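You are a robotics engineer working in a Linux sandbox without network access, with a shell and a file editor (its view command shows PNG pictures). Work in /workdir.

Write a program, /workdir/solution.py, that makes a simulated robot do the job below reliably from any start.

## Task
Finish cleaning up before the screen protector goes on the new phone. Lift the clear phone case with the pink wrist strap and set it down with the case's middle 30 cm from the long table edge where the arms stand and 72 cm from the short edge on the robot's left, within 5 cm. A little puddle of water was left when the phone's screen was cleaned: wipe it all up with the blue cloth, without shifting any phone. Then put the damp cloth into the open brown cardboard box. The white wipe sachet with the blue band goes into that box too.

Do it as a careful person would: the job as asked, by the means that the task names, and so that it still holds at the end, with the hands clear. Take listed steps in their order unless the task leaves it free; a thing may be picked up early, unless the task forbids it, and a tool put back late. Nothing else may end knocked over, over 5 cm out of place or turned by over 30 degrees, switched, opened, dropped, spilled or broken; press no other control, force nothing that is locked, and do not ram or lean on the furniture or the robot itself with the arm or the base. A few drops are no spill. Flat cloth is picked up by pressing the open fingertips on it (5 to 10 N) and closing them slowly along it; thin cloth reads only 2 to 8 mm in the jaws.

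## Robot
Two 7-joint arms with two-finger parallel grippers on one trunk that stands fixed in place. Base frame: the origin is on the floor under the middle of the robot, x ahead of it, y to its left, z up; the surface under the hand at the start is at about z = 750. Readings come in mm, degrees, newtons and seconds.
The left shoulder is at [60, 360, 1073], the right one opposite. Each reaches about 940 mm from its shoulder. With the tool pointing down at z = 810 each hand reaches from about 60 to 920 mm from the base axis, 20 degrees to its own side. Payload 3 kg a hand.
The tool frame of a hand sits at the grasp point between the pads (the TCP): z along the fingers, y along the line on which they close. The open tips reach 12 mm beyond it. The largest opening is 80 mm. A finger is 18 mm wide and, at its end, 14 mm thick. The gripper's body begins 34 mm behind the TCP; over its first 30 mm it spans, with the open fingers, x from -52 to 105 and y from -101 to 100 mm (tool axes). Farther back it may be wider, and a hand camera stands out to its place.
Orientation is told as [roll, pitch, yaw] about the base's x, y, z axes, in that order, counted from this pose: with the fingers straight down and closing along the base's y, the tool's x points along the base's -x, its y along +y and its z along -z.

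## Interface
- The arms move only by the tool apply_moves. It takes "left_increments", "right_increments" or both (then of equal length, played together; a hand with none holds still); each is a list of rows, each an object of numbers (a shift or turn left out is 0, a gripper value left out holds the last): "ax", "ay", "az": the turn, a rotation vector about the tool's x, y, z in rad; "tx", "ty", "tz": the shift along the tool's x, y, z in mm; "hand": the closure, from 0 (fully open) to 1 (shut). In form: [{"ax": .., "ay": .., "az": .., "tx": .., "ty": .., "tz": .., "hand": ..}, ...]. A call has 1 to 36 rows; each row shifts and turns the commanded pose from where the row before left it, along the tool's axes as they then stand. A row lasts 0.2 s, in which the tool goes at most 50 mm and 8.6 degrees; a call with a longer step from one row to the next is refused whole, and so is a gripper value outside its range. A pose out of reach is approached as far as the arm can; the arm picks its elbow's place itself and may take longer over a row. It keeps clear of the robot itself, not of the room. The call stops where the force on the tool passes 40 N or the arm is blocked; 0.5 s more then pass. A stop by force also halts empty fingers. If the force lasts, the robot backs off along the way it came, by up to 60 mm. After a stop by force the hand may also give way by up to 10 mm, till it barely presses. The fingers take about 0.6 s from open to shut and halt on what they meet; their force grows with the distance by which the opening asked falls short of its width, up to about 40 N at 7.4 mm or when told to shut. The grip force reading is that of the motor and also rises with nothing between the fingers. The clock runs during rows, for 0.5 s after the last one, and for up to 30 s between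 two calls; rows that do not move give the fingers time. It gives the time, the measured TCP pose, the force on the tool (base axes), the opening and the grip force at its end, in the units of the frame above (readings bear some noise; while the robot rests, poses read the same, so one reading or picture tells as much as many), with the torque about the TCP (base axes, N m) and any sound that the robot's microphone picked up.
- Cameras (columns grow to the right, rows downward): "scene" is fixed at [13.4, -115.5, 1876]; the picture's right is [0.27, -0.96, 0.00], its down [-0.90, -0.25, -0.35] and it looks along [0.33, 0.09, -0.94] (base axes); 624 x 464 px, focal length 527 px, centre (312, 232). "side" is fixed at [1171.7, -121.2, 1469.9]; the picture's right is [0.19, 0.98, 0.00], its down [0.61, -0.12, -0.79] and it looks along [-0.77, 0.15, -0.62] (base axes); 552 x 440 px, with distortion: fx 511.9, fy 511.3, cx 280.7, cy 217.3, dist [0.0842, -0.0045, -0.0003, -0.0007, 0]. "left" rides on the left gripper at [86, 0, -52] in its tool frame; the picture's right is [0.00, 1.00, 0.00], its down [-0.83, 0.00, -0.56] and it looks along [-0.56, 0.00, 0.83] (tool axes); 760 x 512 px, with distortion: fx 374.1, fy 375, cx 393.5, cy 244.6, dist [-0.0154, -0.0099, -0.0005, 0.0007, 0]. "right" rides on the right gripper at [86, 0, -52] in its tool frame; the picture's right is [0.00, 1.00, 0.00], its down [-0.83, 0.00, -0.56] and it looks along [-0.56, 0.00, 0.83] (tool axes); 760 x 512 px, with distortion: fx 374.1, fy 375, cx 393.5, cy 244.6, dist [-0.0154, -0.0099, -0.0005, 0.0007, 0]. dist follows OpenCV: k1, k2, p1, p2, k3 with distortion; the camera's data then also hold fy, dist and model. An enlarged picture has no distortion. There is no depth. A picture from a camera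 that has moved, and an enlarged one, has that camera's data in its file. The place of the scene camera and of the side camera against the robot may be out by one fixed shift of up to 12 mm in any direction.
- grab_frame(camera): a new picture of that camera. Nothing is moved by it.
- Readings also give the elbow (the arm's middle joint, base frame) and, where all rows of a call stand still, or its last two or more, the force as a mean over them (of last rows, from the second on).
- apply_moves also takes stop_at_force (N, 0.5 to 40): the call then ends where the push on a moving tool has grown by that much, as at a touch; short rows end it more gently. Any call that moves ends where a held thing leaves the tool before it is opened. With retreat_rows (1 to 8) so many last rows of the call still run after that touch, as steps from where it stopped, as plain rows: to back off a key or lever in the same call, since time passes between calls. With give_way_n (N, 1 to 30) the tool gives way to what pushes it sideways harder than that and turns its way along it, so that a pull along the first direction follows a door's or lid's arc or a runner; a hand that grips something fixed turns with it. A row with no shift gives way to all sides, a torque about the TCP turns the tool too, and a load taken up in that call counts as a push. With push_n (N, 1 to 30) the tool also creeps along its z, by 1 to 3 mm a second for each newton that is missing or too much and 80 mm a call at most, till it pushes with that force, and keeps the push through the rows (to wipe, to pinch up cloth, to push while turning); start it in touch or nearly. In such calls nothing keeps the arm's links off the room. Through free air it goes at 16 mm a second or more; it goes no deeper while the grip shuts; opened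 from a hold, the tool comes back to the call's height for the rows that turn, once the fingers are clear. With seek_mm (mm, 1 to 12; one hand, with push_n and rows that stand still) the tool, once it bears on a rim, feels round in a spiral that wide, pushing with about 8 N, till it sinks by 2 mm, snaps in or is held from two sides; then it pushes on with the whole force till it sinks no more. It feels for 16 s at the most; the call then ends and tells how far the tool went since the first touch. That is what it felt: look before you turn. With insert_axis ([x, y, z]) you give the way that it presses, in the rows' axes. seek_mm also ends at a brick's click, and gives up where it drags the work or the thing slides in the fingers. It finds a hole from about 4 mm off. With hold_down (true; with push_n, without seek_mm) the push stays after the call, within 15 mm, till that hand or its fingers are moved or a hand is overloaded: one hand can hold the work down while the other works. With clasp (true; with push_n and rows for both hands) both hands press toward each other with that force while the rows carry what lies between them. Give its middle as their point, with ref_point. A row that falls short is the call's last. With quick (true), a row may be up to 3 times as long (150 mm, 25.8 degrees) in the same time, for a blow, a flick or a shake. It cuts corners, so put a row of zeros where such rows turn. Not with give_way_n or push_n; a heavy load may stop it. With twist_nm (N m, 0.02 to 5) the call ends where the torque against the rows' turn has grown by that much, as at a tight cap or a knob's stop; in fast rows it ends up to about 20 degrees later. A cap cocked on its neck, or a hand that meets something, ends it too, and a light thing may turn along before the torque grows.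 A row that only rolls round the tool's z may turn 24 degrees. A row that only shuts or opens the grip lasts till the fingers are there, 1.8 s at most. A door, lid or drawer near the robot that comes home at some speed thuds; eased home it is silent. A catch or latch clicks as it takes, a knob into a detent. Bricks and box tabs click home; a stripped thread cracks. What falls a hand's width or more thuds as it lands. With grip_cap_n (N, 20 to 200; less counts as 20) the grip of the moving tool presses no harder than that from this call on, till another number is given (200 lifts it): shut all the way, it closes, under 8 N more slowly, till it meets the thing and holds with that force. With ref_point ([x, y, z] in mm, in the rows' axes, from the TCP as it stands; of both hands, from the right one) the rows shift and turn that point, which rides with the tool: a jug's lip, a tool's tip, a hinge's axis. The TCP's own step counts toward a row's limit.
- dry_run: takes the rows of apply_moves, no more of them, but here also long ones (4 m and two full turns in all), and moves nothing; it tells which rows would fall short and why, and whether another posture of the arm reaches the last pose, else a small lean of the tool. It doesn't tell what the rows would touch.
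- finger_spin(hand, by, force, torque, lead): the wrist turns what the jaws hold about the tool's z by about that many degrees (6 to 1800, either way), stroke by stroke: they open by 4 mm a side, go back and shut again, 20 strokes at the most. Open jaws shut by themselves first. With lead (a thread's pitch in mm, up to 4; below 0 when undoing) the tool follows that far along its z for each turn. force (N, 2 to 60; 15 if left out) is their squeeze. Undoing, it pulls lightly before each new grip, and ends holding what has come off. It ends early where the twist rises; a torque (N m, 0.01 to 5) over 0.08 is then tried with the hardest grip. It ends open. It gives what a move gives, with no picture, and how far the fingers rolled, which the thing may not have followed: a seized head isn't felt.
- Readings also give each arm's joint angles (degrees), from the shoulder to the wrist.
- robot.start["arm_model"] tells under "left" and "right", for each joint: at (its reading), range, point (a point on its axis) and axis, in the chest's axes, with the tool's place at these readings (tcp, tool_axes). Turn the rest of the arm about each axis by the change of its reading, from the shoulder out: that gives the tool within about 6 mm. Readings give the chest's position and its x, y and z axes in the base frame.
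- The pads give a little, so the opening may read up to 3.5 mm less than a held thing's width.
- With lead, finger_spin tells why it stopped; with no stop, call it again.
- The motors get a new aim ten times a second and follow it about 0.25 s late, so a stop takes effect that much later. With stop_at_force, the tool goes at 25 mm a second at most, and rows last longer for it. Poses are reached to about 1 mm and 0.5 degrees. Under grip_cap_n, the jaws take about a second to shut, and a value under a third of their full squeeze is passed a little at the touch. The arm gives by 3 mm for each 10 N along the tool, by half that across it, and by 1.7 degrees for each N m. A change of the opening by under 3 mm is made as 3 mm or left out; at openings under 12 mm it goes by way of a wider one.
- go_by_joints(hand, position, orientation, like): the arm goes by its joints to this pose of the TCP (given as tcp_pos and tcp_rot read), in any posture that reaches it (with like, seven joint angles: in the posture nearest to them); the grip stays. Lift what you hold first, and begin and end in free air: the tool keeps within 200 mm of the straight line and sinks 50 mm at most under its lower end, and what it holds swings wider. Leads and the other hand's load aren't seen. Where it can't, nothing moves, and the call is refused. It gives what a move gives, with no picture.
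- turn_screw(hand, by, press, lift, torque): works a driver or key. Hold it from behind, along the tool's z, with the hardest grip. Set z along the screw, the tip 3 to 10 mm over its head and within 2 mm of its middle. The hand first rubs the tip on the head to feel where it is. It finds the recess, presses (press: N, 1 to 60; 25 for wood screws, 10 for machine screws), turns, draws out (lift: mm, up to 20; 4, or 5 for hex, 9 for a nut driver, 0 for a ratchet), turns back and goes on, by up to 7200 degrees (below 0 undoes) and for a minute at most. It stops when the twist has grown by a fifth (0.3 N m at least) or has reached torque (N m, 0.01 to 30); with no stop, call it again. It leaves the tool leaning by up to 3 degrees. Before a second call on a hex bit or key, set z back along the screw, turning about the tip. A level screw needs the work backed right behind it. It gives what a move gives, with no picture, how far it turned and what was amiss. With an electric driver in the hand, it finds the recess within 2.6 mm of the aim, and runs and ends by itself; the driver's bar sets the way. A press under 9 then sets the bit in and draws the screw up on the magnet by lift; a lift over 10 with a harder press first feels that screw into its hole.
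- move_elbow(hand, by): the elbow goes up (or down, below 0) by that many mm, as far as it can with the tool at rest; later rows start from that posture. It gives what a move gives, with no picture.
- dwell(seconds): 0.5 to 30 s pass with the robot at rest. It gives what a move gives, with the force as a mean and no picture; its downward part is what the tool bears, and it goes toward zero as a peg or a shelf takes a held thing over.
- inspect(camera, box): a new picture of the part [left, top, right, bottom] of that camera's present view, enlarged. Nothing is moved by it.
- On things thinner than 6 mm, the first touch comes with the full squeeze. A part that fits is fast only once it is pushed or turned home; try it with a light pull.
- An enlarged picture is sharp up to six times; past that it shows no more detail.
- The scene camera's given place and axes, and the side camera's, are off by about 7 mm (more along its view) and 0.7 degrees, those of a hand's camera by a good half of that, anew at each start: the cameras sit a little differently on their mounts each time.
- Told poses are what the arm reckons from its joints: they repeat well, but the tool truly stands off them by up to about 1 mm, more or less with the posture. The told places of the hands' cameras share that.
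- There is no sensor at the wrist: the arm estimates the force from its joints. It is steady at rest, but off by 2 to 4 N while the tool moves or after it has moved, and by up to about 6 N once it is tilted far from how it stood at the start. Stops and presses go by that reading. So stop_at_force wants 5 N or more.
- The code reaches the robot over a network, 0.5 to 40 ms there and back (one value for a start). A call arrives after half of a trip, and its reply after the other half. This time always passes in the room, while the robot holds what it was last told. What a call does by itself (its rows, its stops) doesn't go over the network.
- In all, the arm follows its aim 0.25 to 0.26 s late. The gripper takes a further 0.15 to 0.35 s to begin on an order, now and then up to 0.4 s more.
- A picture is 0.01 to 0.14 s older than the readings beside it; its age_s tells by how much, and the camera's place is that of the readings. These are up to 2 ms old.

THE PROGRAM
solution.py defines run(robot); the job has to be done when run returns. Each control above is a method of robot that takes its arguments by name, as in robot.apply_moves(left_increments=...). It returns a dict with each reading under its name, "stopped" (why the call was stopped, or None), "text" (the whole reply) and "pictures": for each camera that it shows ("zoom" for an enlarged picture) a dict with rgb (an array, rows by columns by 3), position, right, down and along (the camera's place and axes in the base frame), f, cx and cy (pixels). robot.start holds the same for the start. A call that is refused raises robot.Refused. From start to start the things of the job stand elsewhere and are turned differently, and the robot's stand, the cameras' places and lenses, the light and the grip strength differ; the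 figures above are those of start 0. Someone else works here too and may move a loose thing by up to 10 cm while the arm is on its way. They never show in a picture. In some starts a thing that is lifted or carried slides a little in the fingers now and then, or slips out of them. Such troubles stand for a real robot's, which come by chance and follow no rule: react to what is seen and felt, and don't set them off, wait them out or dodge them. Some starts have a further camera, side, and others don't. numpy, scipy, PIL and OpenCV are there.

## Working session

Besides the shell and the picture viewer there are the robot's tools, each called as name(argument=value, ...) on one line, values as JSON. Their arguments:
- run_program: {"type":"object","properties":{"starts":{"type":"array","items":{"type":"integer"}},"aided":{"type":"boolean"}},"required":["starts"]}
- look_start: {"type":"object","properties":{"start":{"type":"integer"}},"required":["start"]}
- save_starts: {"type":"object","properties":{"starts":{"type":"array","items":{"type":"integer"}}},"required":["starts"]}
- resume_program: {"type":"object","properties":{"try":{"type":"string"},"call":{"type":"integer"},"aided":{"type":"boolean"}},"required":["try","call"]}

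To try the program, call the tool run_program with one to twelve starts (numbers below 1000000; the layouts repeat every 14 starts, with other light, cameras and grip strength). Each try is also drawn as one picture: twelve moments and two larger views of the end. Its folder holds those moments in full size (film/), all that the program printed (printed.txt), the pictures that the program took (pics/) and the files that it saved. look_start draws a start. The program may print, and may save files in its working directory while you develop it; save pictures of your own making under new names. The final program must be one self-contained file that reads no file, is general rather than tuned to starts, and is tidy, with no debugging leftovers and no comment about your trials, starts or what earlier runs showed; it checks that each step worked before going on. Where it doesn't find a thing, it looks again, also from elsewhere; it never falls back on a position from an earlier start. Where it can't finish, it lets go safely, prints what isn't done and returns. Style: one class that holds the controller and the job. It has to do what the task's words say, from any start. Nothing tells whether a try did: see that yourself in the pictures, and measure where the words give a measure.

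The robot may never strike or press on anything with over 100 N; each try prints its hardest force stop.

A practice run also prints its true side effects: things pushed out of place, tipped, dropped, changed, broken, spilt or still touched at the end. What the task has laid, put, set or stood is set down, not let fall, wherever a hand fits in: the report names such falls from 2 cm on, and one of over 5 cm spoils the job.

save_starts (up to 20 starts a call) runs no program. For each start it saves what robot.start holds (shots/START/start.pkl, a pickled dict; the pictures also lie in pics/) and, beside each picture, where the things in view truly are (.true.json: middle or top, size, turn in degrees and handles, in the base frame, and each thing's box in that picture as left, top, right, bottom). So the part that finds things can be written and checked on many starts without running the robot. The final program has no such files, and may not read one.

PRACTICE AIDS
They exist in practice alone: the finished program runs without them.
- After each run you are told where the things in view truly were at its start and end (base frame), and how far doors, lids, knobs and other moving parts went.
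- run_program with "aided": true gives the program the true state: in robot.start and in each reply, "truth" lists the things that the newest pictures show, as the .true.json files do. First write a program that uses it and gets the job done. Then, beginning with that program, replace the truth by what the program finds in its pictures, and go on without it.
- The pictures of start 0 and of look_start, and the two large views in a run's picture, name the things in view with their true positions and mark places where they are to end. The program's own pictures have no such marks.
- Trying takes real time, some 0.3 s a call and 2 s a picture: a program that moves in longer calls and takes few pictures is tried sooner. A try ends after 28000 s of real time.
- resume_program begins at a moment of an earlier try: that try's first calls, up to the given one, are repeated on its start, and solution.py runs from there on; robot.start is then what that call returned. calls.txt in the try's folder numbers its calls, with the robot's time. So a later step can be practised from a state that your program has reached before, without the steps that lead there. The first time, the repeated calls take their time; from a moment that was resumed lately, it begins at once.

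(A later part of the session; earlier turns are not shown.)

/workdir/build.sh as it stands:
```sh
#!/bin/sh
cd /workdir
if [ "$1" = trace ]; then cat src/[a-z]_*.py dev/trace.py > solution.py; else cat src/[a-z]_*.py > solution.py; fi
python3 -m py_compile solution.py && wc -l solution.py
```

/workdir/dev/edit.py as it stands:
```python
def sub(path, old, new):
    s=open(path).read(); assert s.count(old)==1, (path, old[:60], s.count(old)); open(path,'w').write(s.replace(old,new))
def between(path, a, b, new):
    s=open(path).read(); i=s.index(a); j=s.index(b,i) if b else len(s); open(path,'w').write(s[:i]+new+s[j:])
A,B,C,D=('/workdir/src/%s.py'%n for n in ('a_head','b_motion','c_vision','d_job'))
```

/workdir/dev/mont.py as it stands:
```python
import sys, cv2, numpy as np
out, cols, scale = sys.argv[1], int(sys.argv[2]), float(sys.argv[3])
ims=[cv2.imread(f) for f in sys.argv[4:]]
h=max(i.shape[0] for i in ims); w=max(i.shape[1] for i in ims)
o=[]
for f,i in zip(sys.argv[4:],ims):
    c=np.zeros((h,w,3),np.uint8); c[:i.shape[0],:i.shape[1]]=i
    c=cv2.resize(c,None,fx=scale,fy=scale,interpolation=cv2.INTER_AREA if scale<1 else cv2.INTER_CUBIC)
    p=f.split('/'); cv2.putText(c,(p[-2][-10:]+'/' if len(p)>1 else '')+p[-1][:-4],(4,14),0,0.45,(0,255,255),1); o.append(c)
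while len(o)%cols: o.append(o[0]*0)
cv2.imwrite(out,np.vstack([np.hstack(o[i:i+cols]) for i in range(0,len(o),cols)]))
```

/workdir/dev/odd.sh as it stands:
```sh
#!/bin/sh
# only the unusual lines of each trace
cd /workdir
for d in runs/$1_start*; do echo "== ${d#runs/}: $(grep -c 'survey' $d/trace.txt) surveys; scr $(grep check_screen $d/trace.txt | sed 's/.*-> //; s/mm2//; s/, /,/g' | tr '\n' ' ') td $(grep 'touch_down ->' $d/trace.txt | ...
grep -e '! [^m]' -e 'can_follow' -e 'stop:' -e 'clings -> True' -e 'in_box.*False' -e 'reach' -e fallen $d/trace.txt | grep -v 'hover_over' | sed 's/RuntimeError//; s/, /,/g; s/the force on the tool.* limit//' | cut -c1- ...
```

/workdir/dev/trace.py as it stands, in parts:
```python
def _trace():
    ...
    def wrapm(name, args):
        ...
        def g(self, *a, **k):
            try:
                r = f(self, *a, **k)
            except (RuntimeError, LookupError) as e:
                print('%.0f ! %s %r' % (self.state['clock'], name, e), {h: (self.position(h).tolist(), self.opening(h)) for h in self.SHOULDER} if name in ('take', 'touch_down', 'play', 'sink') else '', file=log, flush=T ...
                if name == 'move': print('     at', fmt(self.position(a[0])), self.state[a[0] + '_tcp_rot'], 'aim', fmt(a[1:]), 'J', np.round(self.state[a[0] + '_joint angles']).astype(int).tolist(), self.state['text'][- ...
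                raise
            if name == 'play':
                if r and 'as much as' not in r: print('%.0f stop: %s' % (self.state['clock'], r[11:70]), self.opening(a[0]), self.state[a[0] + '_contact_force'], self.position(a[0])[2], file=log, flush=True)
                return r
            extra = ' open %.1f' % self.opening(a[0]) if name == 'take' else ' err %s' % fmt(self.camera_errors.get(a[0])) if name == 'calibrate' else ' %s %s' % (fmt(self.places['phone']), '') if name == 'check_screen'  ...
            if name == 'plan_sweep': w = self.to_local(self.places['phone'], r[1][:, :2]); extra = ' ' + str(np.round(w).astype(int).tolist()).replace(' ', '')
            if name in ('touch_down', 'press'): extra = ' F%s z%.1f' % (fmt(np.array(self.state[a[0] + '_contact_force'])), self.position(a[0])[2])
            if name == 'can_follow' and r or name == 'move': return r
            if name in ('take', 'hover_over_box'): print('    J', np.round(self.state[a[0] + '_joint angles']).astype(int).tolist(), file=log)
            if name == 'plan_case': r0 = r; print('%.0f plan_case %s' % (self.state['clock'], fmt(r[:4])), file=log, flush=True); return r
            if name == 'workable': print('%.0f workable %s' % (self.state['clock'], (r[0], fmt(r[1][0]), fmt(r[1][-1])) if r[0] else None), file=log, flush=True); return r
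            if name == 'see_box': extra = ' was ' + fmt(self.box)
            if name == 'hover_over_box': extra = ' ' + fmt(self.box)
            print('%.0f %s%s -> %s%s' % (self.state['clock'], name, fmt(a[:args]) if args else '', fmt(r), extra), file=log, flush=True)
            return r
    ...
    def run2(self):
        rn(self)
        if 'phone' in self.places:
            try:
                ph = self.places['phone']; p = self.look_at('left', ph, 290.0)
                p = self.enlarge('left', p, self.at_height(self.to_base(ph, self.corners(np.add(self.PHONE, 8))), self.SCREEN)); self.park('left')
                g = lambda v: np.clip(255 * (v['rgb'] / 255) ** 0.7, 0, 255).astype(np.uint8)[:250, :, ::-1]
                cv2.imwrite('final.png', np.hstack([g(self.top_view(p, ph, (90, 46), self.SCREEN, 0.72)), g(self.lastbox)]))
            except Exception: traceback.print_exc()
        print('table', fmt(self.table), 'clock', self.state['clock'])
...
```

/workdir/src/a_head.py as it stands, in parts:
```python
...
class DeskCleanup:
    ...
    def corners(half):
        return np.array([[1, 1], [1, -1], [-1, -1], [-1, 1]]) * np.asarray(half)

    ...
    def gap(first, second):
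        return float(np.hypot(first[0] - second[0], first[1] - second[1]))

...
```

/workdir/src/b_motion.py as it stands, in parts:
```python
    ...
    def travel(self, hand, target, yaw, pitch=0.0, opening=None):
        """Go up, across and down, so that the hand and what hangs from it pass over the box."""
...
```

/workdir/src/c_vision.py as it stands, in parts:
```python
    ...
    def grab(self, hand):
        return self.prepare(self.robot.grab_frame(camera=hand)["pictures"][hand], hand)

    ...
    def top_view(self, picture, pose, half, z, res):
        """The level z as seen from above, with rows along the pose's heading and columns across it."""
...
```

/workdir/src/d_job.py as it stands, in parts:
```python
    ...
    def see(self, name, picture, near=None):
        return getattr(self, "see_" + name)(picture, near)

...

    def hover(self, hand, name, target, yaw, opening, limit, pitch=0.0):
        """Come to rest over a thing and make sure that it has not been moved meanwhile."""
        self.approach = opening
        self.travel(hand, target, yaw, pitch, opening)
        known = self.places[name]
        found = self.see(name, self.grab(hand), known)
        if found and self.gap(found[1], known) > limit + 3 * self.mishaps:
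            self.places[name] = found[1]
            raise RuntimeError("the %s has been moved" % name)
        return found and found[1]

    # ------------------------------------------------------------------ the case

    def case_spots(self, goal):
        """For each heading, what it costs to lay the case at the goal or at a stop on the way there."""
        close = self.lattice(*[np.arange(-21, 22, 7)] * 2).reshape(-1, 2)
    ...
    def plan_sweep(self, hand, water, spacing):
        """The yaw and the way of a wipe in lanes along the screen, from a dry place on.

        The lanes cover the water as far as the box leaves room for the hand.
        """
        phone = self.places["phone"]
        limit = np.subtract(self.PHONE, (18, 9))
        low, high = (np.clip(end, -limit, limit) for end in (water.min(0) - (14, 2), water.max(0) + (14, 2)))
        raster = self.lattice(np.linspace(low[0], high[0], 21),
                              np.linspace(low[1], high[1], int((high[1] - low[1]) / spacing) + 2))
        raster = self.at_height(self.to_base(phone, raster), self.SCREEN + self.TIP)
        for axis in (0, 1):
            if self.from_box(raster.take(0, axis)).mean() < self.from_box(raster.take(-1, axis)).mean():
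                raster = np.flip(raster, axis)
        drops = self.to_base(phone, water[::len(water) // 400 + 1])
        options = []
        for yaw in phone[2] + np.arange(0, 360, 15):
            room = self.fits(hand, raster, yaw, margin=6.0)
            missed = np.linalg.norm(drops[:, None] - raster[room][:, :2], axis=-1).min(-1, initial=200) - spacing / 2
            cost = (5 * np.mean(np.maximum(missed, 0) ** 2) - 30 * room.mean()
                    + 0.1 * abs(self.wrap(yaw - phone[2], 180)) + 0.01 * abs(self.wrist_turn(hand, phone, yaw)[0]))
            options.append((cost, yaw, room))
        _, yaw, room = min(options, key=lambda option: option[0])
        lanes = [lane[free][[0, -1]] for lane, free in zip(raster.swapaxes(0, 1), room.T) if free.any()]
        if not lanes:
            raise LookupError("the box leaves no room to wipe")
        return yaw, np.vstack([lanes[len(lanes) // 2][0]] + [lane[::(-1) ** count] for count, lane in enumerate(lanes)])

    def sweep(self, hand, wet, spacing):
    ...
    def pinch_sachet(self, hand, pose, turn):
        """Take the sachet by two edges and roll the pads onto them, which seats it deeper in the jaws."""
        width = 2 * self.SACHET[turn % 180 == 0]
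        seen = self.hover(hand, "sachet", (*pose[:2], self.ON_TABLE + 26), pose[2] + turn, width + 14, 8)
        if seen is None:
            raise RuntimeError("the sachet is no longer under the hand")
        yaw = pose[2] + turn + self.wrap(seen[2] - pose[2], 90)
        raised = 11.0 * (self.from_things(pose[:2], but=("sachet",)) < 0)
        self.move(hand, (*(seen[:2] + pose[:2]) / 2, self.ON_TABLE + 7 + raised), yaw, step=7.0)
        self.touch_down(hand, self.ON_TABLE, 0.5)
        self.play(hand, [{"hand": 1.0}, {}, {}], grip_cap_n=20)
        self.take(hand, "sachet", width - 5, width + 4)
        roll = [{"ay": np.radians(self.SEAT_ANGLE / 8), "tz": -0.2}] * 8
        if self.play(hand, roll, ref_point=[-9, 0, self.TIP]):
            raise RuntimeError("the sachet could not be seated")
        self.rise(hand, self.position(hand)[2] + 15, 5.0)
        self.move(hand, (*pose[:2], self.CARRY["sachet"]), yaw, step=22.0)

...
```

View /workdir/view/m1.png

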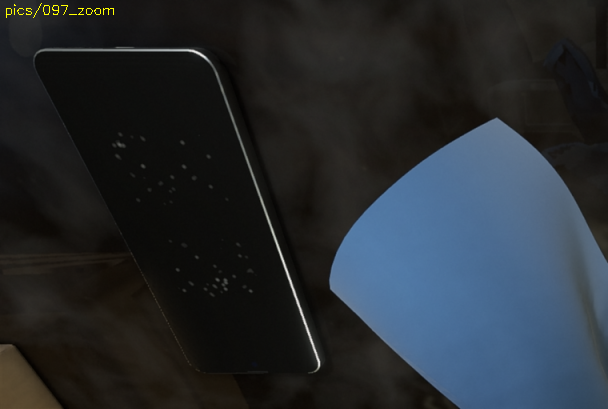

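```bash
cd /workdir; cat > /tmp/e.py <<'E'
exec(open('dev/edit.py').read())
sub(D,'''        return yaw, np.vstack([lanes[len(lanes) // 2][0]] + [lane[::(-1) ** count] for count, lane in enumerate(lanes)])
''','''        middle = lanes[len(lanes) // 2][[0, 1, 0]]
        return yaw, np.vstack([middle] + [lane[::(-1) ** count] for count, lane in enumerate(lanes)])
''')
sub(D,'''        The lanes cover the water as far as the box leaves room for the hand.
''','''        It runs up and down the middle first, so that no water is pushed over a long edge. The lanes
        cover the water as far as the box leaves room for the hand.
''')
between(D,'    def hover(','    # ------------------------------------------------------------------ the case','''    def hover(self, hand, name, target, yaw, opening, limit, pitch=0.0):
        """Come to rest over a thing, make sure that it has not been moved, and give its pose if it shows.

        After several mishaps this slanting view no longer counts against the one from above.
        """
        self.approach = opening
        self.travel(hand, target, yaw, pitch, opening)
        found = self.see(name, self.grab(hand), self.places[name])
        if found and self.gap(found[1], self.places[name]) < limit + 3 * self.mishaps:
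            return found[1]
        if found and self.mishaps < self.PATIENCE // 2:
            raise RuntimeError("the %s has been moved" % name)
        return None

''')
sub(D,'''        if seen is None:
            raise RuntimeError("the sachet is no longer under the hand")
''','''        if seen is None and self.mishaps < 2:
            raise RuntimeError("the sachet is no longer under the hand")
        seen = pose if seen is None else seen
''')
s=open('dev/trace.py').read()
s=s.replace("self.top_view(p, ph, (90, 46), self.SCREEN, 0.72)","self.top_view(p, ph, (100, 66), self.SCREEN, 0.8)").replace("self.corners(np.add(self.PHONE, 8))), self.SCREEN)); self.park","self.corners(np.add(self.PHONE, 28))), self.SCREEN)); self.park")
s=s.replace("""extra = ' ' + str(np.round(w).astype(int).tolist()).replace(' ', '')""","extra = ' x %d..%d' % (w[:, 0].min(), w[:, 0].max())")
open('dev/trace.py','w').write(s)
E
python3 /tmp/e.py; ./build.sh trace; awk 'length>120' src/*.py
```

```text
1481 solution.py
```

run_program(starts=[200,203,208,303,318,321,322,336,345,346,354,337])

```text
start 200: the program ran to its end; ended at 268 s after 132 calls; force stops 0; side effects: none; picture: runs/036_start200/film.png
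truly, at the start (base frame, mm): clear phone case middle [572.0, 284.0, 758.0], turned -133.0 degrees; clear middle patch top [500.0, -320.0, 750.0], turned -90.0 degrees; wet wipe sachet middle [322.0, -94.0, 751.0], turned 175.0 degrees; open cardboard box middle [567.0, -104.0, 815.0], turned -7.0 degrees; microfibre cloth middle [344.0, 268.0, 751.0], its own corners [[262.0, 339.0, 751.0], [274.0, 191.0, 751.0], [421.0, 199.0, 751.0], [409.0, 346.0, 751.0]], 100% lying open; paper sleeve middle [534.0, 319.0, 752.0]; screen protector middle [536.0, 304.0, 751.0], turned -170.0 degrees; backing film middle [540.0, 305.0, 751.0], turned -170.0 degrees; felt squeegee middle [760.0, -235.0, 753.0], turned -78.0 degrees
truly, at the end (base frame, mm): clear phone case middle [493.0, -312.0, 756.0], turned 60.0 degrees; clear middle patch top [500.0, -320.0, 750.0], turned -90.0 degrees; wet wipe sachet middle [566.0, -86.0, 771.0], turned -169.0 degrees; open cardboard box middle [567.0, -104.0, 815.0], turned -7.0 degrees; microfibre cloth middle [567.0, -115.0, 769.0], its own corners [[627.0, -105.0, 756.0], [535.0, -73.0, 758.0], [501.0, -103.0, 756.0], [630.0, -112.0, 764.0]], 30% lying open; clear wrapper middle [433.0, -633.0, 752.0]; circle card middle [400.0, -553.0, 750.0], turned -90.0 degrees; star card middle [360.0, -563.0, 751.0], turned -90.0 degrees; triangle card middle [420.0, -531.0, 751.0], turned -54.0 degrees; square card middle [300.0, -658.0, 750.0], turned -80.0 degrees; trapezium card middle [336.0, -541.0, 750.0], turned -85.0 degrees; card holder middle [462.0, -507.0, 752.0], turned -92.0 degrees; spare card holder middle [481.0, -741.0, 751.0], turned 97.0 degrees
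truly, parts that move: strap ring turns from -55 (shut) to 105 (open) degrees: 0.1 at the start, -0 to 70.8 on the way, 41.5 at the end; strap collar turns from -95 (shut) to 95 (open) degrees: -0.8 at the start, -3.2 to 95 on the way, 0.1 at the end; new phone volume up key slides from 0 (shut) to 1 (open) mm: -0 at the start, -0 to -0 on the way, -0 at the end; new phone volume down key slides from 0 (shut) to 1 (open) mm: -0 at the start, -0 to -0 on the way, -0 at the end; new phone power key slides from 0 (shut) to 1 (open) mm: -0 at the start, -0 to -0 on the way, -0 at the end
All done.
table [207.0, 394.0, 0.0] clock 268.5

start 203: the program ran to its end; ended at 325 s after 158 calls; force stops 0; side effects: none; picture: runs/036_start203/film.png
truly, at the start (base frame, mm): clear phone case middle [622.0, 334.0, 758.0], turned -133.0 degrees; clear middle patch top [550.0, -270.0, 750.0], turned -90.0 degrees; wet wipe sachet middle [389.0, -260.0, 751.0], turned 4.0 degrees; open cardboard box middle [624.0, -62.0, 815.0], turned 1.0 degrees; microfibre cloth middle [394.0, 318.0, 751.0], its own corners [[312.0, 388.0, 751.0], [324.0, 241.0, 751.0], [471.0, 249.0, 751.0], [459.0, 396.0, 751.0]], 100% lying open; paper sleeve middle [584.0, 369.0, 752.0]; screen protector middle [586.0, 354.0, 751.0], turned -170.0 degrees; backing film middle [590.0, 355.0, 751.0], turned -170.0 degrees; strap collar middle [697.0, 258.0, 756.0], turned to -0.8 degrees (shut -95.0, open 95.0); wrist strap middle [693.0, 203.0, 754.0]; felt squeegee middle [809.0, -185.0, 753.0], turned -78.0 degrees
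truly, at the end (base frame, mm): clear phone case middle [551.0, -271.0, 756.0], turned 130.0 degrees; clear middle patch top [550.0, -270.0, 750.0], turned -90.0 degrees; wet wipe sachet middle [625.0, -64.0, 776.0], turned 4.0 degrees; open cardboard box middle [624.0, -62.0, 815.0], turned 1.0 degrees; microfibre cloth middle [633.0, -75.0, 765.0], its own corners [[715.0, -44.0, 757.0], [598.0, -46.0, 758.0], [564.0, -96.0, 757.0], [684.0, -102.0, 756.0]], 39% lying open; square card middle [350.0, -608.0, 750.0], turned -80.0 degrees; clear wrapper middle [483.0, -583.0, 752.0]; star card middle [409.0, -513.0, 751.0], turned -90.0 degrees; spare card holder middle [531.0, -691.0, 751.0], turned 96.0 degrees; circle card middle [450.0, -503.0, 750.0], turned -90.0 degrees; trapezium card middle [386.0, -491.0, 750.0], turned -86.0 degrees; triangle card middle [469.0, -481.0, 751.0], turned -54.0 degrees
truly, parts that move: strap collar turns from -95 (shut) to 95 (open) degrees: -0.8 at the start, -7.2 to 93 on the way, -0.2 at the end; new phone power key slides from 0 (shut) to 1 (open) mm: -0 at the start, -0 to -0 on the way, -0 at the end; new phone volume down key slides from 0 (shut) to 1 (open) mm: -0 at the start, -0 to -0 on the way, -0 at the end; strap ring turns from -55 (shut) to 105 (open) degrees: 0.1 at the start, 0.1 to 76.3 on the way, 35.4 at the end; new phone volume up key slides from 0 (shut) to 1 (open) mm: -0 at the start, -0 to -0 on the way, -0 at the end
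Trouble: the sachet slipped out of the fingers
Trouble: the right hand does not reach its aim
All done.
table [247.9, 457.4, -0.2] clock 324.9

start 208: the program ran to its end; ended at 312 s after 152 calls; force stops 0; side effects: none; picture: runs/036_start208/film.png
truly, at the start (base frame, mm): clear phone case middle [622.0, 234.0, 758.0], turned -133.0 degrees; clear middle patch top [550.0, -370.0, 750.0], turned -90.0 degrees; wet wipe sachet middle [376.0, -163.0, 751.0], turned -157.0 degrees; open cardboard box middle [595.0, -132.0, 815.0], turned -88.0 degrees; microfibre cloth middle [394.0, 218.0, 751.0], its own corners [[312.0, 288.0, 751.0], [324.0, 141.0, 751.0], [471.0, 149.0, 751.0], [459.0, 296.0, 751.0]], 100% lying open; strap ring middle [690.0, 175.0, 756.0], turned to 0.1 degrees (shut -55.0, open 105.0); strap collar middle [697.0, 158.0, 756.0], turned to -0.8 degrees (shut -95.0, open 95.0); screen protector middle [586.0, 254.0, 751.0], turned -170.0 degrees; backing film middle [590.0, 255.0, 751.0], turned -170.0 degrees; paper sleeve middle [584.0, 269.0, 752.0]; wrist strap middle [693.0, 103.0, 754.0]; felt squeegee middle [809.0, -285.0, 753.0], turned -78.0 degrees
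truly, at the end (base frame, mm): clear phone case middle [546.0, -375.0, 756.0], turned -90.0 degrees; clear middle patch top [550.0, -370.0, 750.0], turned -90.0 degrees; wet wipe sachet middle [588.0, -131.0, 778.0], turned -176.0 degrees; open cardboard box middle [595.0, -132.0, 815.0], turned -88.0 degrees; microfibre cloth middle [591.0, -129.0, 766.0], its own corners [[571.0, -87.0, 757.0], [550.0, -130.0, 757.0], [602.0, -203.0, 757.0], [610.0, -66.0, 756.0]], 40% lying open; star card middle [409.0, -613.0, 751.0], turned -90.0 degrees; trapezium card middle [386.0, -591.0, 750.0], turned -86.0 degrees; circle card middle [450.0, -603.0, 750.0], turned -90.0 degrees; triangle card middle [469.0, -581.0, 751.0], turned -54.0 degrees; clear wrapper middle [483.0, -683.0, 752.0]; square card middle [350.0, -708.0, 750.0], turned -80.0 degrees; card holder middle [511.0, -557.0, 752.0], turned -92.0 degrees
truly, parts that move: strap ring turns from -55 (shut) to 105 (open) degrees: 0.1 at the start, -23.5 to 76.4 on the way, 36.5 at the end; strap collar turns from -95 (shut) to 95 (open) degrees: -0.8 at the start, -0.9 to 95 on the way, 0.1 at the end; new phone volume down key slides from 0 (shut) to 1 (open) mm: -0 at the start, -0 to -0 on the way, -0 at the end; new phone volume up key slides from 0 (shut) to 1 (open) mm: -0 at the start, -0 to -0 on the way, -0 at the end; new phone power key slides from 0 (shut) to 1 (open) mm: -0 at the start, -0 to -0 on the way, -0 at the end
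All done.
table [252.4, 346.8, -0.5] clock 311.8

start 303: the program ran to its end; ended at 365 s after 164 calls; force stops 0; side effects: none; picture: runs/036_start303/film.png
truly, at the start (base frame, mm): clear phone case middle [572.0, 234.0, 758.0], turned -133.0 degrees; clear middle patch top [500.0, -370.0, 750.0], turned -90.0 degrees; wet wipe sachet middle [431.0, -66.0, 751.0], turned -8.0 degrees; open cardboard box middle [573.0, -120.0, 815.0], turned -90.0 degrees; microfibre cloth middle [344.0, 218.0, 751.0], its own corners [[262.0, 288.0, 751.0], [274.0, 141.0, 751.0], [421.0, 149.0, 751.0], [409.0, 296.0, 751.0]], 100% lying open; felt squeegee middle [759.0, -285.0, 753.0], turned -78.0 degrees; strap collar middle [647.0, 158.0, 756.0], turned to -0.8 degrees (shut -95.0, open 95.0)
truly, at the end (base frame, mm): clear phone case middle [503.0, -368.0, 756.0], turned -100.0 degrees; clear middle patch top [500.0, -370.0, 750.0], turned -90.0 degrees; wet wipe sachet middle [556.0, -129.0, 773.0], turned -37.0 degrees; open cardboard box middle [573.0, -120.0, 815.0], turned -90.0 degrees; microfibre cloth middle [575.0, -113.0, 765.0], its own corners [[544.0, -47.0, 757.0], [563.0, -171.0, 757.0], [604.0, -162.0, 758.0], [582.0, -49.0, 757.0]], 33% lying open; circle card middle [400.0, -603.0, 750.0], turned -90.0 degrees; clear wrapper middle [433.0, -683.0, 752.0]; triangle card middle [419.0, -581.0, 751.0], turned -54.0 degrees; star card middle [359.0, -613.0, 751.0], turned -90.0 degrees; card holder middle [461.0, -557.0, 752.0], turned -92.0 degrees; trapezium card middle [336.0, -591.0, 750.0], turned -86.0 degrees
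truly, parts that move: strap collar turns from -95 (shut) to 95 (open) degrees: -0.8 at the start, -7.6 to 95 on the way, 0.1 at the end; strap ring turns from -55 (shut) to 105 (open) degrees: 0.1 at the start, -1.3 to 76.4 on the way, 38.7 at the end; new phone volume up key slides from 0 (shut) to 1 (open) mm: -0 at the start, -0 to -0 on the way, -0 at the end; new phone volume down key slides from 0 (shut) to 1 (open) mm: -0 at the start, -0 to -0 on the way, -0 at the end; new phone power key slides from 0 (shut) to 1 (open) mm: -0 at the start, -0 to -0 on the way, -0 at the end
All done.
table [203.0, 352.0, 0.0] clock 364.7

start 318: the program ran to its end; ended at 283 s after 138 calls; force stops 0; side effects: none; picture: runs/036_start318/film.png
truly, at the start (base frame, mm): clear phone case middle [622.0, 284.0, 758.0], turned -133.0 degrees; clear middle patch top [550.0, -320.0, 750.0], turned -90.0 degrees; wet wipe sachet middle [277.0, 91.0, 751.0], turned 80.0 degrees; open cardboard box middle [513.0, -101.0, 815.0], turned 175.0 degrees; microfibre cloth middle [394.0, 268.0, 751.0], its own corners [[312.0, 338.0, 751.0], [324.0, 191.0, 751.0], [471.0, 199.0, 751.0], [459.0, 346.0, 751.0]], 100% lying open; paper sleeve middle [584.0, 319.0, 752.0]; screen protector middle [586.0, 304.0, 751.0], turned -170.0 degrees; backing film middle [590.0, 305.0, 751.0], turned -170.0 degrees; strap collar middle [697.0, 208.0, 756.0], turned to -0.8 degrees (shut -95.0, open 95.0); new phone middle [450.0, 100.0, 755.0], turned -90.0 degrees; wrist strap middle [693.0, 153.0, 754.0]
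truly, at the end (base frame, mm): clear phone case middle [530.0, -310.0, 756.0], turned 120.0 degrees; clear middle patch top [550.0, -320.0, 750.0], turned -90.0 degrees; wet wipe sachet middle [518.0, -104.0, 772.0], turned 61.0 degrees; open cardboard box middle [519.0, -106.0, 815.0], turned 179.0 degrees; microfibre cloth middle [511.0, -102.0, 764.0], its own corners [[580.0, -71.0, 757.0], [474.0, -61.0, 757.0], [441.0, -84.0, 757.0], [574.0, -118.0, 756.0]], 37% lying open; clear wrapper middle [483.0, -633.0, 752.0]; star card middle [409.0, -563.0, 751.0], turned -90.0 degrees; square card middle [350.0, -658.0, 750.0], turned -80.0 degrees; circle card middle [450.0, -553.0, 750.0], turned -90.0 degrees; trapezium card middle [386.0, -541.0, 750.0], turned -86.0 degrees; triangle card middle [469.0, -531.0, 751.0], turned -54.0 degrees; card holder middle [511.0, -507.0, 752.0], turned -92.0 degrees; spare card holder middle [531.0, -741.0, 751.0], turned 96.0 degrees
truly, parts that move: strap collar turns from -95 (shut) to 95 (open) degrees: -0.8 at the start, -2.9 to 87.7 on the way, -0.6 at the end; strap ring turns from -55 (shut) to 105 (open) degrees: 0.1 at the start, -0.9 to 76 on the way, 36.5 at the end; new phone volume up key slides from 0 (shut) to 1 (open) mm: -0 at the start, -0 to -0 on the way, -0 at the end; new phone volume down key slides from 0 (shut) to 1 (open) mm: -0 at the start, -0 to -0 on the way, -0 at the end; new phone power key slides from 0 (shut) to 1 (open) mm: -0 at the start, -0 to -0 on the way, -0 at the end
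Trouble: the sachet slipped out of the fingers
All done.
table [252.8, 403.4, -0.2] clock 283.3

start 321: the program ran to its end; ended at 279 s after 135 calls; force stops 0; side effects: none; picture: runs/036_start321/film.png
truly, at the start (base frame, mm): clear phone case middle [622.0, 334.0, 758.0], turned -133.0 degrees; clear middle patch top [550.0, -270.0, 750.0], turned -90.0 degrees; wet wipe sachet middle [363.0, -49.0, 751.0], turned 151.0 degrees; open cardboard box middle [623.0, -20.0, 815.0], turned -90.0 degrees; microfibre cloth middle [394.0, 318.0, 751.0], its own corners [[312.0, 388.0, 751.0], [324.0, 241.0, 751.0], [471.0, 249.0, 751.0], [459.0, 396.0, 751.0]], 100% lying open; paper sleeve middle [584.0, 369.0, 752.0]; screen protector middle [586.0, 354.0, 751.0], turned -170.0 degrees; backing film middle [590.0, 355.0, 751.0], turned -170.0 degrees
truly, at the end (base frame, mm): clear phone case middle [551.0, -273.0, 756.0], turned 120.0 degrees; clear middle patch top [550.0, -270.0, 750.0], turned -90.0 degrees; wet wipe sachet middle [622.0, -26.0, 778.0], turned 150.0 degrees; open cardboard box middle [623.0, -20.0, 815.0], turned -90.0 degrees; microfibre cloth middle [630.0, -32.0, 766.0], its own corners [[602.0, 10.0, 759.0], [581.0, -56.0, 757.0], [641.0, -102.0, 757.0], [632.0, 38.0, 757.0]], 34% lying open; square card middle [350.0, -608.0, 750.0], turned -80.0 degrees; clear wrapper middle [483.0, -583.0, 752.0]; star card middle [409.0, -513.0, 751.0], turned -90.0 degrees; spare card holder middle [531.0, -691.0, 751.0], turned 96.0 degrees; circle card middle [450.0, -503.0, 750.0], turned -90.0 degrees; trapezium card middle [386.0, -491.0, 750.0], turned -86.0 degrees; triangle card middle [469.0, -481.0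, 751.0], turned -54.0 degrees
truly, parts that move: strap collar turns from -95 (shut) to 95 (open) degrees: -0.8 at the start, -5.3 to 95 on the way, 0.1 at the end; strap ring turns from -55 (shut) to 105 (open) degrees: 0.1 at the start, 0.1 to 77.1 on the way, 41 at the end; new phone volume up key slides from 0 (shut) to 1 (open) mm: -0 at the start, -0 to -0 on the way, -0 at the end; new phone volume down key slides from 0 (shut) to 1 (open) mm: -0 at the start, -0 to -0 on the way, -0 at the end; new phone power key slides from 0 (shut) to 1 (open) mm: -0 at the start, -0 to -0 on the way, -0 at the end
All done.
table [252.0, 448.0, 0.0] clock 279.1

start 322: the program ran to its end; ended at 288 s after 139 calls; force stops 0; side effects: none; picture: runs/036_start322/film.png
truly, at the start (base frame, mm): clear phone case middle [572.0, 334.0, 758.0], turned -133.0 degrees; clear middle patch top [500.0, -270.0, 750.0], turned -90.0 degrees; wet wipe sachet middle [282.0, -119.0, 751.0], turned -116.0 degrees; open cardboard box middle [573.0, -20.0, 815.0], turned -90.0 degrees; microfibre cloth middle [344.0, 318.0, 751.0], its own corners [[262.0, 388.0, 751.0], [274.0, 241.0, 751.0], [421.0, 249.0, 751.0], [409.0, 396.0, 751.0]], 100% lying open; new phone volume up key middle [448.0, 112.0, 756.0], slid to -0.0 (shut 0.0, open 1.0); new phone volume down key middle [433.0, 112.0, 756.0], slid to -0.0 (shut 0.0, open 1.0); felt squeegee middle [759.0, -185.0, 753.0], turned -78.0 degrees; screen protector middle [536.0, 354.0, 751.0], turned -170.0 degrees; backing film middle [540.0, 355.0, 751.0], turned -170.0 degrees; paper sleeve middle [534.0, 369.0, 752.0]; strap collar middle [647.0, 258.0, 756.0], turned to -0.8 degrees (shut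 -95.0, open 95.0); fitting tray middle [785.0, -20.0, 756.0], turned -2.0 degrees; wrist strap middle [643.0, 203.0, 754.0]
truly, at the end (base frame, mm): clear phone case middle [493.0, -269.0, 756.0], turned 90.0 degrees; clear middle patch top [500.0, -270.0, 750.0], turned -90.0 degrees; wet wipe sachet middle [573.0, -22.0, 776.0], turned -112.0 degrees; open cardboard box middle [573.0, -20.0, 815.0], turned -90.0 degrees; microfibre cloth middle [581.0, -8.0, 766.0], its own corners [[509.0, 20.0, 757.0], [570.0, -64.0, 756.0], [620.0, -59.0, 757.0], [576.0, 47.0, 765.0]], 39% lying open; clear wrapper middle [433.0, -583.0, 752.0]; spare card holder middle [481.0, -691.0, 751.0], turned 96.0 degrees; square card middle [300.0, -608.0, 750.0], turned -80.0 degrees; star card middle [359.0, -513.0, 751.0], turned -90.0 degrees; circle card middle [400.0, -503.0, 750.0], turned -90.0 degrees; triangle card middle [419.0, -481.0, 751.0], turned -54.0 degrees; trapezium card middle [336.0, -491.0, 750.0], turned -86.0 degrees
truly, parts that move: new phone volume up key slides from 0 (shut) to 1 (open) mm: -0 at the start, -0 to -0 on the way, -0 at the end; new phone volume down key slides from 0 (shut) to 1 (open) mm: -0 at the start, -0 to -0 on the way, -0 at the end; strap collar turns from -95 (shut) to 95 (open) degrees: -0.8 at the start, -5.5 to 94.9 on the way, -0.6 at the end; strap ring turns from -55 (shut) to 105 (open) degrees: 0.1 at the start, -0.8 to 69.9 on the way, 42.1 at the end; new phone power key slides from 0 (shut) to 1 (open) mm: -0 at the start, -0 to -0 on the way, -0 at the end
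All done.
table [202.8, 455.8, -0.8] clock 287.9

start 336: the program ran to its end; ended at 334 s after 159 calls; force stops 0; side effects: none; picture: runs/036_start336/film.png
truly, at the start (base frame, mm): clear phone case middle [572.0, 334.0, 758.0], turned -133.0 degrees; clear middle patch top [500.0, -270.0, 750.0], turned -90.0 degrees; wet wipe sachet middle [282.0, -119.0, 751.0], turned -116.0 degrees; open cardboard box middle [573.0, -20.0, 815.0], turned -90.0 degrees; microfibre cloth middle [344.0, 318.0, 751.0], its own corners [[262.0, 388.0, 751.0], [274.0, 241.0, 751.0], [421.0, 249.0, 751.0], [409.0, 396.0, 751.0]], 100% lying open; felt squeegee middle [759.0, -185.0, 753.0], turned -78.0 degrees; screen protector middle [536.0, 354.0, 751.0], turned -170.0 degrees; backing film middle [540.0, 355.0, 751.0], turned -170.0 degrees; paper sleeve middle [534.0, 369.0, 752.0]; strap collar middle [647.0, 258.0, 756.0], turned to -0.8 degrees (shut -95.0, open 95.0); wrist strap middle [643.0, 203.0, 754.0]; fitting tray middle [785.0, -20.0, 756.0], turned -2.0 degrees
truly, at the end (base frame, mm): clear phone case middle [500.0, -278.0, 756.0], turned 120.0 degrees; clear middle patch top [500.0, -270.0, 750.0], turned -90.0 degrees; wet wipe sachet middle [554.0, -15.0, 768.0], turned -104.0 degrees; open cardboard box middle [573.0, -20.0, 815.0], turned -90.0 degrees; microfibre cloth middle [575.0, -21.0, 766.0], its own corners [[528.0, 29.0, 758.0], [531.0, -39.0, 758.0], [555.0, -72.0, 756.0], [580.0, 35.0, 757.0]], 36% lying open; clear wrapper middle [433.0, -583.0, 752.0]; spare card holder middle [481.0, -691.0, 751.0], turned 96.0 degrees; square card middle [300.0, -608.0, 750.0], turned -80.0 degrees; star card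 middle [359.0, -513.0, 751.0], turned -90.0 degrees; circle card middle [400.0, -503.0, 750.0], turned -90.0 degrees; triangle card middle [419.0, -481.0, 751.0], turned -54.0 degrees; trapezium card middle [336.0, -491.0, 750.0], turned -86.0 degrees
truly, parts that move: strap collar turns from -95 (shut) to 95 (open) degrees: -0.8 at the start, -7.4 to 95 on the way, 0.1 at the end; strap ring turns from -55 (shut) to 105 (open) degrees: 0.1 at the start, -1.7 to 77.2 on the way, 39.3 at the end; new phone volume up key slides from 0 (shut) to 1 (open) mm: -0 at the start, -0 to -0 on the way, -0 at the end; new phone volume down key slides from 0 (shut) to 1 (open) mm: -0 at the start, -0 to -0 on the way, -0 at the end; new phone power key slides from 0 (shut) to 1 (open) mm: -0 at the start, -0 to -0 on the way, -0 at the end
Trouble: the box was not found
All done.
table [200.0, 443.0, 0.0] clock 334.1

start 345: the program ran to its end; ended at 305 s after 140 calls; force stops 0; side effects: none; picture: runs/036_start345/film.png
truly, at the start (base frame, mm): clear phone case middle [572.0, 234.0, 758.0], turned -133.0 degrees; clear middle patch top [500.0, -370.0, 750.0], turned -90.0 degrees; wet wipe sachet middle [431.0, -66.0, 751.0], turned -8.0 degrees; open cardboard box middle [573.0, -120.0, 815.0], turned -90.0 degrees; microfibre cloth middle [344.0, 218.0, 751.0], its own corners [[262.0, 289.0, 751.0], [274.0, 141.0, 751.0], [421.0, 149.0, 751.0], [409.0, 296.0, 751.0]], 100% lying open; paper sleeve middle [534.0, 269.0, 752.0]; screen protector middle [536.0, 254.0, 751.0], turned -170.0 degrees; backing film middle [540.0, 255.0, 751.0], turned -170.0 degrees; strap collar middle [647.0, 158.0, 756.0], turned to -0.8 degrees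 (shut -95.0, open 95.0); blue phone middle [800.0, 225.0, 755.0], turned -9.0 degrees; silicone phone case middle [800.0, 225.0, 755.0], turned -9.0 degrees; wrist strap middle [643.0, 103.0, 754.0]
truly, at the end (base frame, mm): clear phone case middle [503.0, -366.0, 756.0], turned -120.0 degrees; clear middle patch top [500.0, -370.0, 750.0], turned -90.0 degrees; wet wipe sachet middle [577.0, -122.0, 776.0], turned -42.0 degrees; open cardboard box middle [573.0, -120.0, 815.0], turned -90.0 degrees; microfibre cloth middle [569.0, -121.0, 763.0], its own corners [[534.0, -46.0, 757.0], [562.0, -186.0, 756.0], [593.0, -165.0, 757.0], [587.0, -65.0, 757.0]], 39% lying open; circle card middle [400.0, -603.0, 750.0], turned -90.0 degrees; clear wrapper middle [433.0, -683.0, 752.0]; star card middle [360.0, -613.0, 751.0], turned -90.0 degrees; triangle card middle [420.0, -581.0, 751.0], turned -54.0 degrees; card holder middle [462.0, -557.0, 752.0], turned -92.0 degrees; trapezium card middle [336.0, -591.0, 750.0], turned -85.0 degrees; square card middle [300.0, -708.0, 750.0], turned -80.0 degrees
truly, parts that move: strap collar turns from -95 (shut) to 95 (open) degrees: -0.8 at the start, -0.9 to 94.5 on the way, 0.1 at the end; strap ring turns from -55 (shut) to 105 (open) degrees: 0.1 at the start, -2.6 to 76.2 on the way, 37 at the end; new phone volume up key slides from 0 (shut) to 1 (open) mm: -0 at the start, -0 to -0 on the way, -0 at the end; new phone volume down key slides from 0 (shut) to 1 (open) mm: -0 at the start, -0 to -0 on the way, -0 at the end; new phone power key slides from 0 (shut) to 1 (open) mm: -0 at the start, -0 to -0 on the way, -0 at the end
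All done.
table [202.0, 354.0, 0.0] clock 305.4

start 346: the program ran to its end; ended at 349 s after 173 calls; force stops 1, the hardest at 40 N; side effects: none; picture: runs/036_start346/film.png
truly, at the start (base frame, mm): clear phone case middle [622.0, 284.0, 758.0], turned -133.0 degrees; clear middle patch top [550.0, -320.0, 750.0], turned -90.0 degrees; wet wipe sachet middle [277.0, 91.0, 751.0], turned 80.0 degrees; open cardboard box middle [513.0, -101.0, 815.0], turned 175.0 degrees; microfibre cloth middle [394.0, 268.0, 751.0], its own corners [[312.0, 338.0, 751.0], [324.0, 191.0, 751.0], [471.0, 199.0, 751.0], [459.0, 346.0, 751.0]], 100% lying open; paper sleeve middle [584.0, 319.0, 752.0]; screen protector middle [586.0, 304.0, 751.0], turned -170.0 degrees; backing film middle [590.0, 305.0, 751.0], turned -170.0 degrees
truly, at the end (base frame, mm): clear phone case middle [525.0, -313.0, 756.0], turned 120.0 degrees; clear middle patch top [550.0, -320.0, 750.0], turned -90.0 degrees; wet wipe sachet middle [517.0, -85.0, 775.0], turned 110.0 degrees; open cardboard box middle [513.0, -101.0, 815.0], turned 175.0 degrees; microfibre cloth middle [514.0, -101.0, 765.0], its own corners [[593.0, -88.0, 757.0], [459.0, -52.0, 757.0], [463.0, -89.0, 760.0], [572.0, -113.0, 758.0]], 41% lying open; clear wrapper middle [483.0, -633.0, 752.0]; star card middle [409.0, -563.0, 751.0], turned -90.0 degrees; square card middle [350.0, -658.0, 750.0], turned -80.0 degrees; circle card middle [450.0, -553.0, 750.0], turned -90.0 degrees; trapezium card middle [386.0, -541.0, 750.0], turned -86.0 degrees; triangle card middle [469.0, -531.0, 751.0], turned -54.0 degrees; card holder middle [511.0, -507.0, 752.0], turned -92.0 degrees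; spare card holder middle [531.0, -741.0, 751.0], turned 96.0 degrees
truly, parts that move: strap ring turns from -55 (shut) to 105 (open) degrees: 0.1 at the start, 0.1 to 77.1 on the way, 36.7 at the end; strap collar turns from -95 (shut) to 95 (open) degrees: -0.8 at the start, -1.1 to 90 on the way, -1.1 at the end; new phone volume up key slides from 0 (shut) to 1 (open) mm: -0 at the start, -0 to -0 on the way, -0 at the end; new phone volume down key slides from 0 (shut) to 1 (open) mm: -0 at the start, -0 to -0 on the way, -0 at the end; new phone power key slides from 0 (shut) to 1 (open) mm: -0 at the start, -0 to -0 on the way, -0 at the end
Trouble: the sachet is no longer under the hand
Trouble: the jaws missed the sachet
Trouble: the sachet slipped out of the fingers
All done.
table [254.5, 402.2, -0.8] clock 349.5

start 354: the program ran to its end; ended at 305 s after 152 calls; force stops 0; side effects: none; picture: runs/036_start354/film.png
truly, at the start (base frame, mm): clear phone case middle [572.0, 284.0, 758.0], turned -133.0 degrees; clear middle patch top [500.0, -320.0, 750.0], turned -90.0 degrees; wet wipe sachet middle [322.0, -94.0, 751.0], turned 175.0 degrees; open cardboard box middle [567.0, -104.0, 815.0], turned -7.0 degrees; microfibre cloth middle [344.0, 268.0, 751.0], its own corners [[262.0, 338.0, 751.0], [274.0, 191.0, 751.0], [421.0, 199.0, 751.0], [409.0, 346.0, 751.0]], 100% lying open; strap collar middle [647.0, 208.0, 756.0], turned to -0.8 degrees (shut -95.0, open 95.0); screen protector middle [536.0, 304.0, 751.0], turned -170.0 degrees; backing film middle [540.0, 305.0, 751.0], turned -170.0 degrees; paper sleeve middle [534.0, 319.0, 752.0]; wrist strap middle [643.0, 153.0, 754.0]
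truly, at the end (base frame, mm): clear phone case middle [482.0, -315.0, 756.0], turned 60.0 degrees; clear middle patch top [500.0, -320.0, 750.0], turned -90.0 degrees; wet wipe sachet middle [567.0, -103.0, 779.0], turned 142.0 degrees; open cardboard box middle [567.0, -104.0, 815.0], turned -7.0 degrees; microfibre cloth middle [566.0, -97.0, 764.0], its own corners [[627.0, -76.0, 757.0], [562.0, -57.0, 757.0], [524.0, -76.0, 764.0], [630.0, -144.0, 756.0]], 39% lying open; clear wrapper middle [433.0, -633.0, 752.0]; circle card middle [400.0, -553.0, 750.0], turned -90.0 degrees; star card middle [359.0, -563.0, 751.0], turned -90.0 degrees; triangle card middle [419.0, -531.0, 751.0], turned -54.0 degrees; square card middle [300.0, -658.0, 750.0], turned -80.0 degrees; trapezium card middle [336.0, -541.0, 750.0], turned -86.0 degrees; card holder middle [461.0, -507.0, 752.0], turned -92.0 degrees; spare card holder middle [481.0, -741.0, 751.0], turned 96.0 degrees
truly, parts that move: strap collar turns from -95 (shut) to 95 (open) degrees: -0.8 at the start, -3 to 95 on the way, 0.1 at the end; strap ring turns from -55 (shut) to 105 (open) degrees: 0.1 at the start, -1.4 to 74.5 on the way, 41.4 at the end; new phone volume up key slides from 0 (shut) to 1 (open) mm: -0 at the start, -0 to -0 on the way, -0 at the end; new phone volume down key slides from 0 (shut) to 1 (open) mm: -0 at the start, -0 to -0 on the way, -0 at the end; new phone power key slides from 0 (shut) to 1 (open) mm: -0 at the start, -0 to -0 on the way, -0 at the end
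Trouble: the sachet has been moved
All done.
table [203.6, 393.2, -0.5] clock 304.9

start 337: the program ran to its end; ended at 318 s after 161 calls; force stops 0; side effects: none; picture: runs/036_start337/film.png
truly, at the start (base frame, mm): clear phone case middle [572.0, 234.0, 758.0], turned -133.0 degrees; clear middle patch top [500.0, -370.0, 750.0], turned -90.0 degrees; wet wipe sachet middle [259.0, -184.0, 751.0], turned 93.0 degrees; open cardboard box middle [573.0, -120.0, 815.0], turned -90.0 degrees; microfibre cloth middle [344.0, 218.0, 751.0], its own corners [[262.0, 288.0, 751.0], [274.0, 141.0, 751.0], [421.0, 149.0, 751.0], [409.0, 296.0, 751.0]], 100% lying open; strap collar middle [647.0, 158.0, 756.0], turned to -0.8 degrees (shut -95.0, open 95.0); new phone volume up key middle [448.0, 12.0, 756.0], slid to -0.0 (shut 0.0, open 1.0); new phone volume down key middle [433.0, 12.0, 756.0], slid to -0.0 (shut 0.0, open 1.0); wrist strap middle [643.0, 103.0, 754.0]; new phone power key middle [412.0, 12.0, 756.0], slid to -0.0 (shut 0.0, open 1.0); screen protector middle [536.0, 254.0, 751.0], turned -170.0 degrees; backing film middle [540.0, 255.0, 751.0], turned -170.0 degrees; felt squeegee middle [759.0, -285.0, 753.0], turned -78.0 degrees; paper sleeve middle [534.0, 269.0, 752.0]; blue phone middle [800.0, 225.0, 755.0], turned -9.0 degrees; silicone phone case middle [800.0, 225.0, 755.0], turned -9.0 degrees
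truly, at the end (base frame, mm): clear phone case middle [493.0, -372.0, 756.0], turned -120.0 degrees; clear middle patch top [500.0, -370.0, 750.0], turned -90.0 degrees; wet wipe sachet middle [574.0, -117.0, 782.0], turned 119.0 degrees; open cardboard box middle [573.0, -120.0, 815.0], turned -90.0 degrees; microfibre cloth middle [573.0, -122.0, 766.0], its own corners [[567.0, -54.0, 757.0], [529.0, -180.0, 757.0], [580.0, -190.0, 757.0], [606.0, -88.0, 756.0]], 36% lying open; circle card middle [400.0, -603.0, 750.0], turned -90.0 degrees; clear wrapper middle [433.0, -683.0, 752.0]; triangle card middle [419.0, -581.0, 751.0], turned -54.0 degrees; star card middle [359.0, -613.0, 751.0], turned -90.0 degrees; card holder middle [461.0, -557.0, 752.0], turned -92.0 degrees; trapezium card middle [336.0, -591.0, 750.0], turned -86.0 degrees
truly, parts that move: strap collar turns from -95 (shut) to 95 (open) degrees: -0.8 at the start, -4.4 to 93.5 on the way, 0.1 at the end; new phone volume up key slides from 0 (shut) to 1 (open) mm: -0 at the start, -0 to -0 on the way, -0 at the end; new phone volume down key slides from 0 (shut) to 1 (open) mm: -0 at the start, -0 to -0 on the way, -0 at the end; new phone power key slides from 0 (shut) to 1 (open) mm: -0 at the start, -0 to -0 on the way, -0 at the end; strap ring turns from -55 (shut) to 105 (open) degrees: 0.1 at the start, -0.3 to 73.1 on the way, 31.2 at the end
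Trouble: the sachet slipped out of the fingers
All done.
table [198.4, 351.2, -0.5] clock 317.6
```

```bash
cd /workdir; cp solution.py dev/solution_036.py; dev/odd.sh 036; python3 dev/t24.py 036 | cut -c1-110; python3 dev/mont.py view/m1.png 4 0.75 runs/036_start*/final.png
```

```text
== 036_start200: 1 surveys; scr 2533 [398.3,96.8,-0.6]  0 [398.3,96.8,-0.6]   td 764.7 766.4 763.2 772.5 762.1  open 1.3 2.3 54.1 
== 036_start203: 1 surveys; scr 2540 [447.0,148.0,-0.6]  0 [448.0,148.0,-0.6]   td 762.9 764.0 763.0 773.1 762.2 762.3  open 1.0 2.6 54.1 54.1 
255 ! play ('the sachet slipped out of the fingers') {'left': ([409.5,630.2,1170.1],80.0),'right': ([388.6,-257.5,877.0],0.0)}
264 has_fallen_in(sachet) -> False
298 ! move ('the right hand does not reach its aim') 
298 ! shows_in_box ('the right hand does not reach its aim') 
309 has_fallen_in(sachet) -> True
== 036_start208: 1 surveys; scr 2344 [450.0,55.1,-0.0]  0 [450.0,54.1,-0.0]   td 764.6 765.3 762.3 765.1 763.7 773.7 762.5  open 1.6 1.2 2.3 54.2 
== 036_start303: 1 surveys; scr 2412 [400.8,52.5,-0.0]  464 [400.8,52.5,-0.0]  0 [399.8,48.5,1.2]   td 762.4 763.1 763.6 773.6 774.1 767.0 762.5  open 1.0 2.2 54.1 
== 036_start318: 1 surveys; scr 2373 [447.3,104.8,0.0]  0 [447.3,104.8,-0.6]   td 762.6 763.9 763.6 774.6 762.5  open 1.1 2.3 54.0 
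255 ! play ('the sachet slipped out of the fingers') {'left': ([518.8,-102.8,877.7],14.1),'right': ([411.1,-630.2,1170.4],79.8)}
269 has_fallen_in(sachet) -> True
== 036_start321: 1 surveys; scr 2588 [447.4,145.2,-0.6]  0 [439.4,134.2,165.8]   td 762.4 762.2 763.5 773.2 762.4  open 1.1 2.2 54.0 
== 036_start322: 1 surveys; scr 2288 [400.2,150.1,0.6]  0 [400.2,149.1,0.6]   td 764.2 766.3 763.8 773.8 762.4  open 1.3 2.2 49.1 
== 036_start336: 2 surveys; scr 2360 [401.4,153.8,0.6]  49 [401.4,155.8,0.6]  0 [401.4,153.8,0.6]   td 762.7 763.2 764.1 774.4 775.4 762.6  open 0.9 2.1 49.2 
14 ! survey LookupError('the box was not found') 
== 036_start337: 1 surveys; scr 2546 [398.1,44.0,0.6]  0 [396.1,51.0,0.6]   td 761.6 762.5 762.3 772.0 762.4 762.4  open 1.0 2.4 49.0 49.0 
242 ! play ('the sachet slipped out of the fingers') {'left': ([257.6,-186.5,880.7],0.7),'right': ([410.8,-629.1,1171.5],80.1)}
256 has_fallen_in(sachet) -> False
== 036_start345: 1 surveys; scr 2363 [400.8,54.1,-0.0]  0 [400.8,55.1,-0.0]   td 762.9 765.3 763.8 774.1 767.5 761.8  open 1.1 2.3 54.2 
== 036_start346: 1 surveys; scr 2383 [449.9,105.0,180.0]  0 [449.9,105.0,180.0]   td 763.6 764.1 763.8 774.2 762.4 762.5 762.7  open 1.1 2.2 54.0 54.0 
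247 stop: row 1 (left hand):  a 59.1 [-0.4,0.1,-0.1] 762.4
247 ! take ('the jaws missed the sachet') {'left': ([322.1,117.8,762.4],59.1),'right': ([410.6,-629.6,1172.1],80.1)}
278 ! play ('the sachet slipped out of the fingers') {'left': ([313.5,117.9,780.0],0.0),'right': ([410.6,-629.6,1172.1],80.1)}
292 has_fallen_in(sachet) -> False
== 036_start354: 1 surveys; scr 2356 [401.2,103.9,0.6]  0 [401.2,104.9,0.6]   td 763.9 765.2 763.6 773.3 767.2 762.7  open 1.2 2.0 54.0 
223 ! hover ('the sachet has been moved') 
036/200  345,267 y 94 [46,53,23,90,-27,42,-12]         z 763.2 F 6.8 t 8 6 st 0 open 2.3 
036/203  395,316 y 93 [48,65,24,66,-27,53,-18]         z 763.0 F 5.0 t 8 7 st 0 open 2.6 
036/208  394,218 y 94 [58,46,2,97,-3,36,-32]           z 763.7 F 7.6 t 8 8 st 0 open 2.3 
036/303  343,217 y 91 [38,48,26,102,-33,38,-7]         z 763.6 F 4.1 t 4 7 st 0 open 2.2 
036/318  394,268 y 91 [44,56,22,83,-26,46,-15]         z 763.6 F 5.2 t 8 11 st 0 open 2.3 
036/321  392,318 y 91 [49,65,23,66,-26,53,-16]         z 763.5 F 5.0 t 8 7 st 0 open 2.2 
036/322  343,316 y 91 [52,60,21,76,-24,49,-12]         z 763.8 F 6.1 t 8 8 st 0 open 2.2 
036/336  344,317 y 94 [43,64,34,74,-39,53,-8]          z 764.1 F 5.8 t 8 8 st 0 open 2.1 
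036/337  343,218 y 91 [48,45,17,103,-21,35,-14]        z 762.3 F 5.8 t 8 6 st 0 open 2.4 
036/345  344,217 y 94 [50,44,14,103,-18,35,-19]        z 763.8 F 8.2 t 5 17 st 0 open 2.3 
036/346  394,266 y 91 [44,56,22,84,-25,45,-16]         z 763.8 F 5.4 t 7 7 st 0 open 2.2 
036/354  342,267 y 91 [46,53,23,90,-27,42,-10]         z 763.6 F 5.3 t 6 6 st 0 open 2.0 
```

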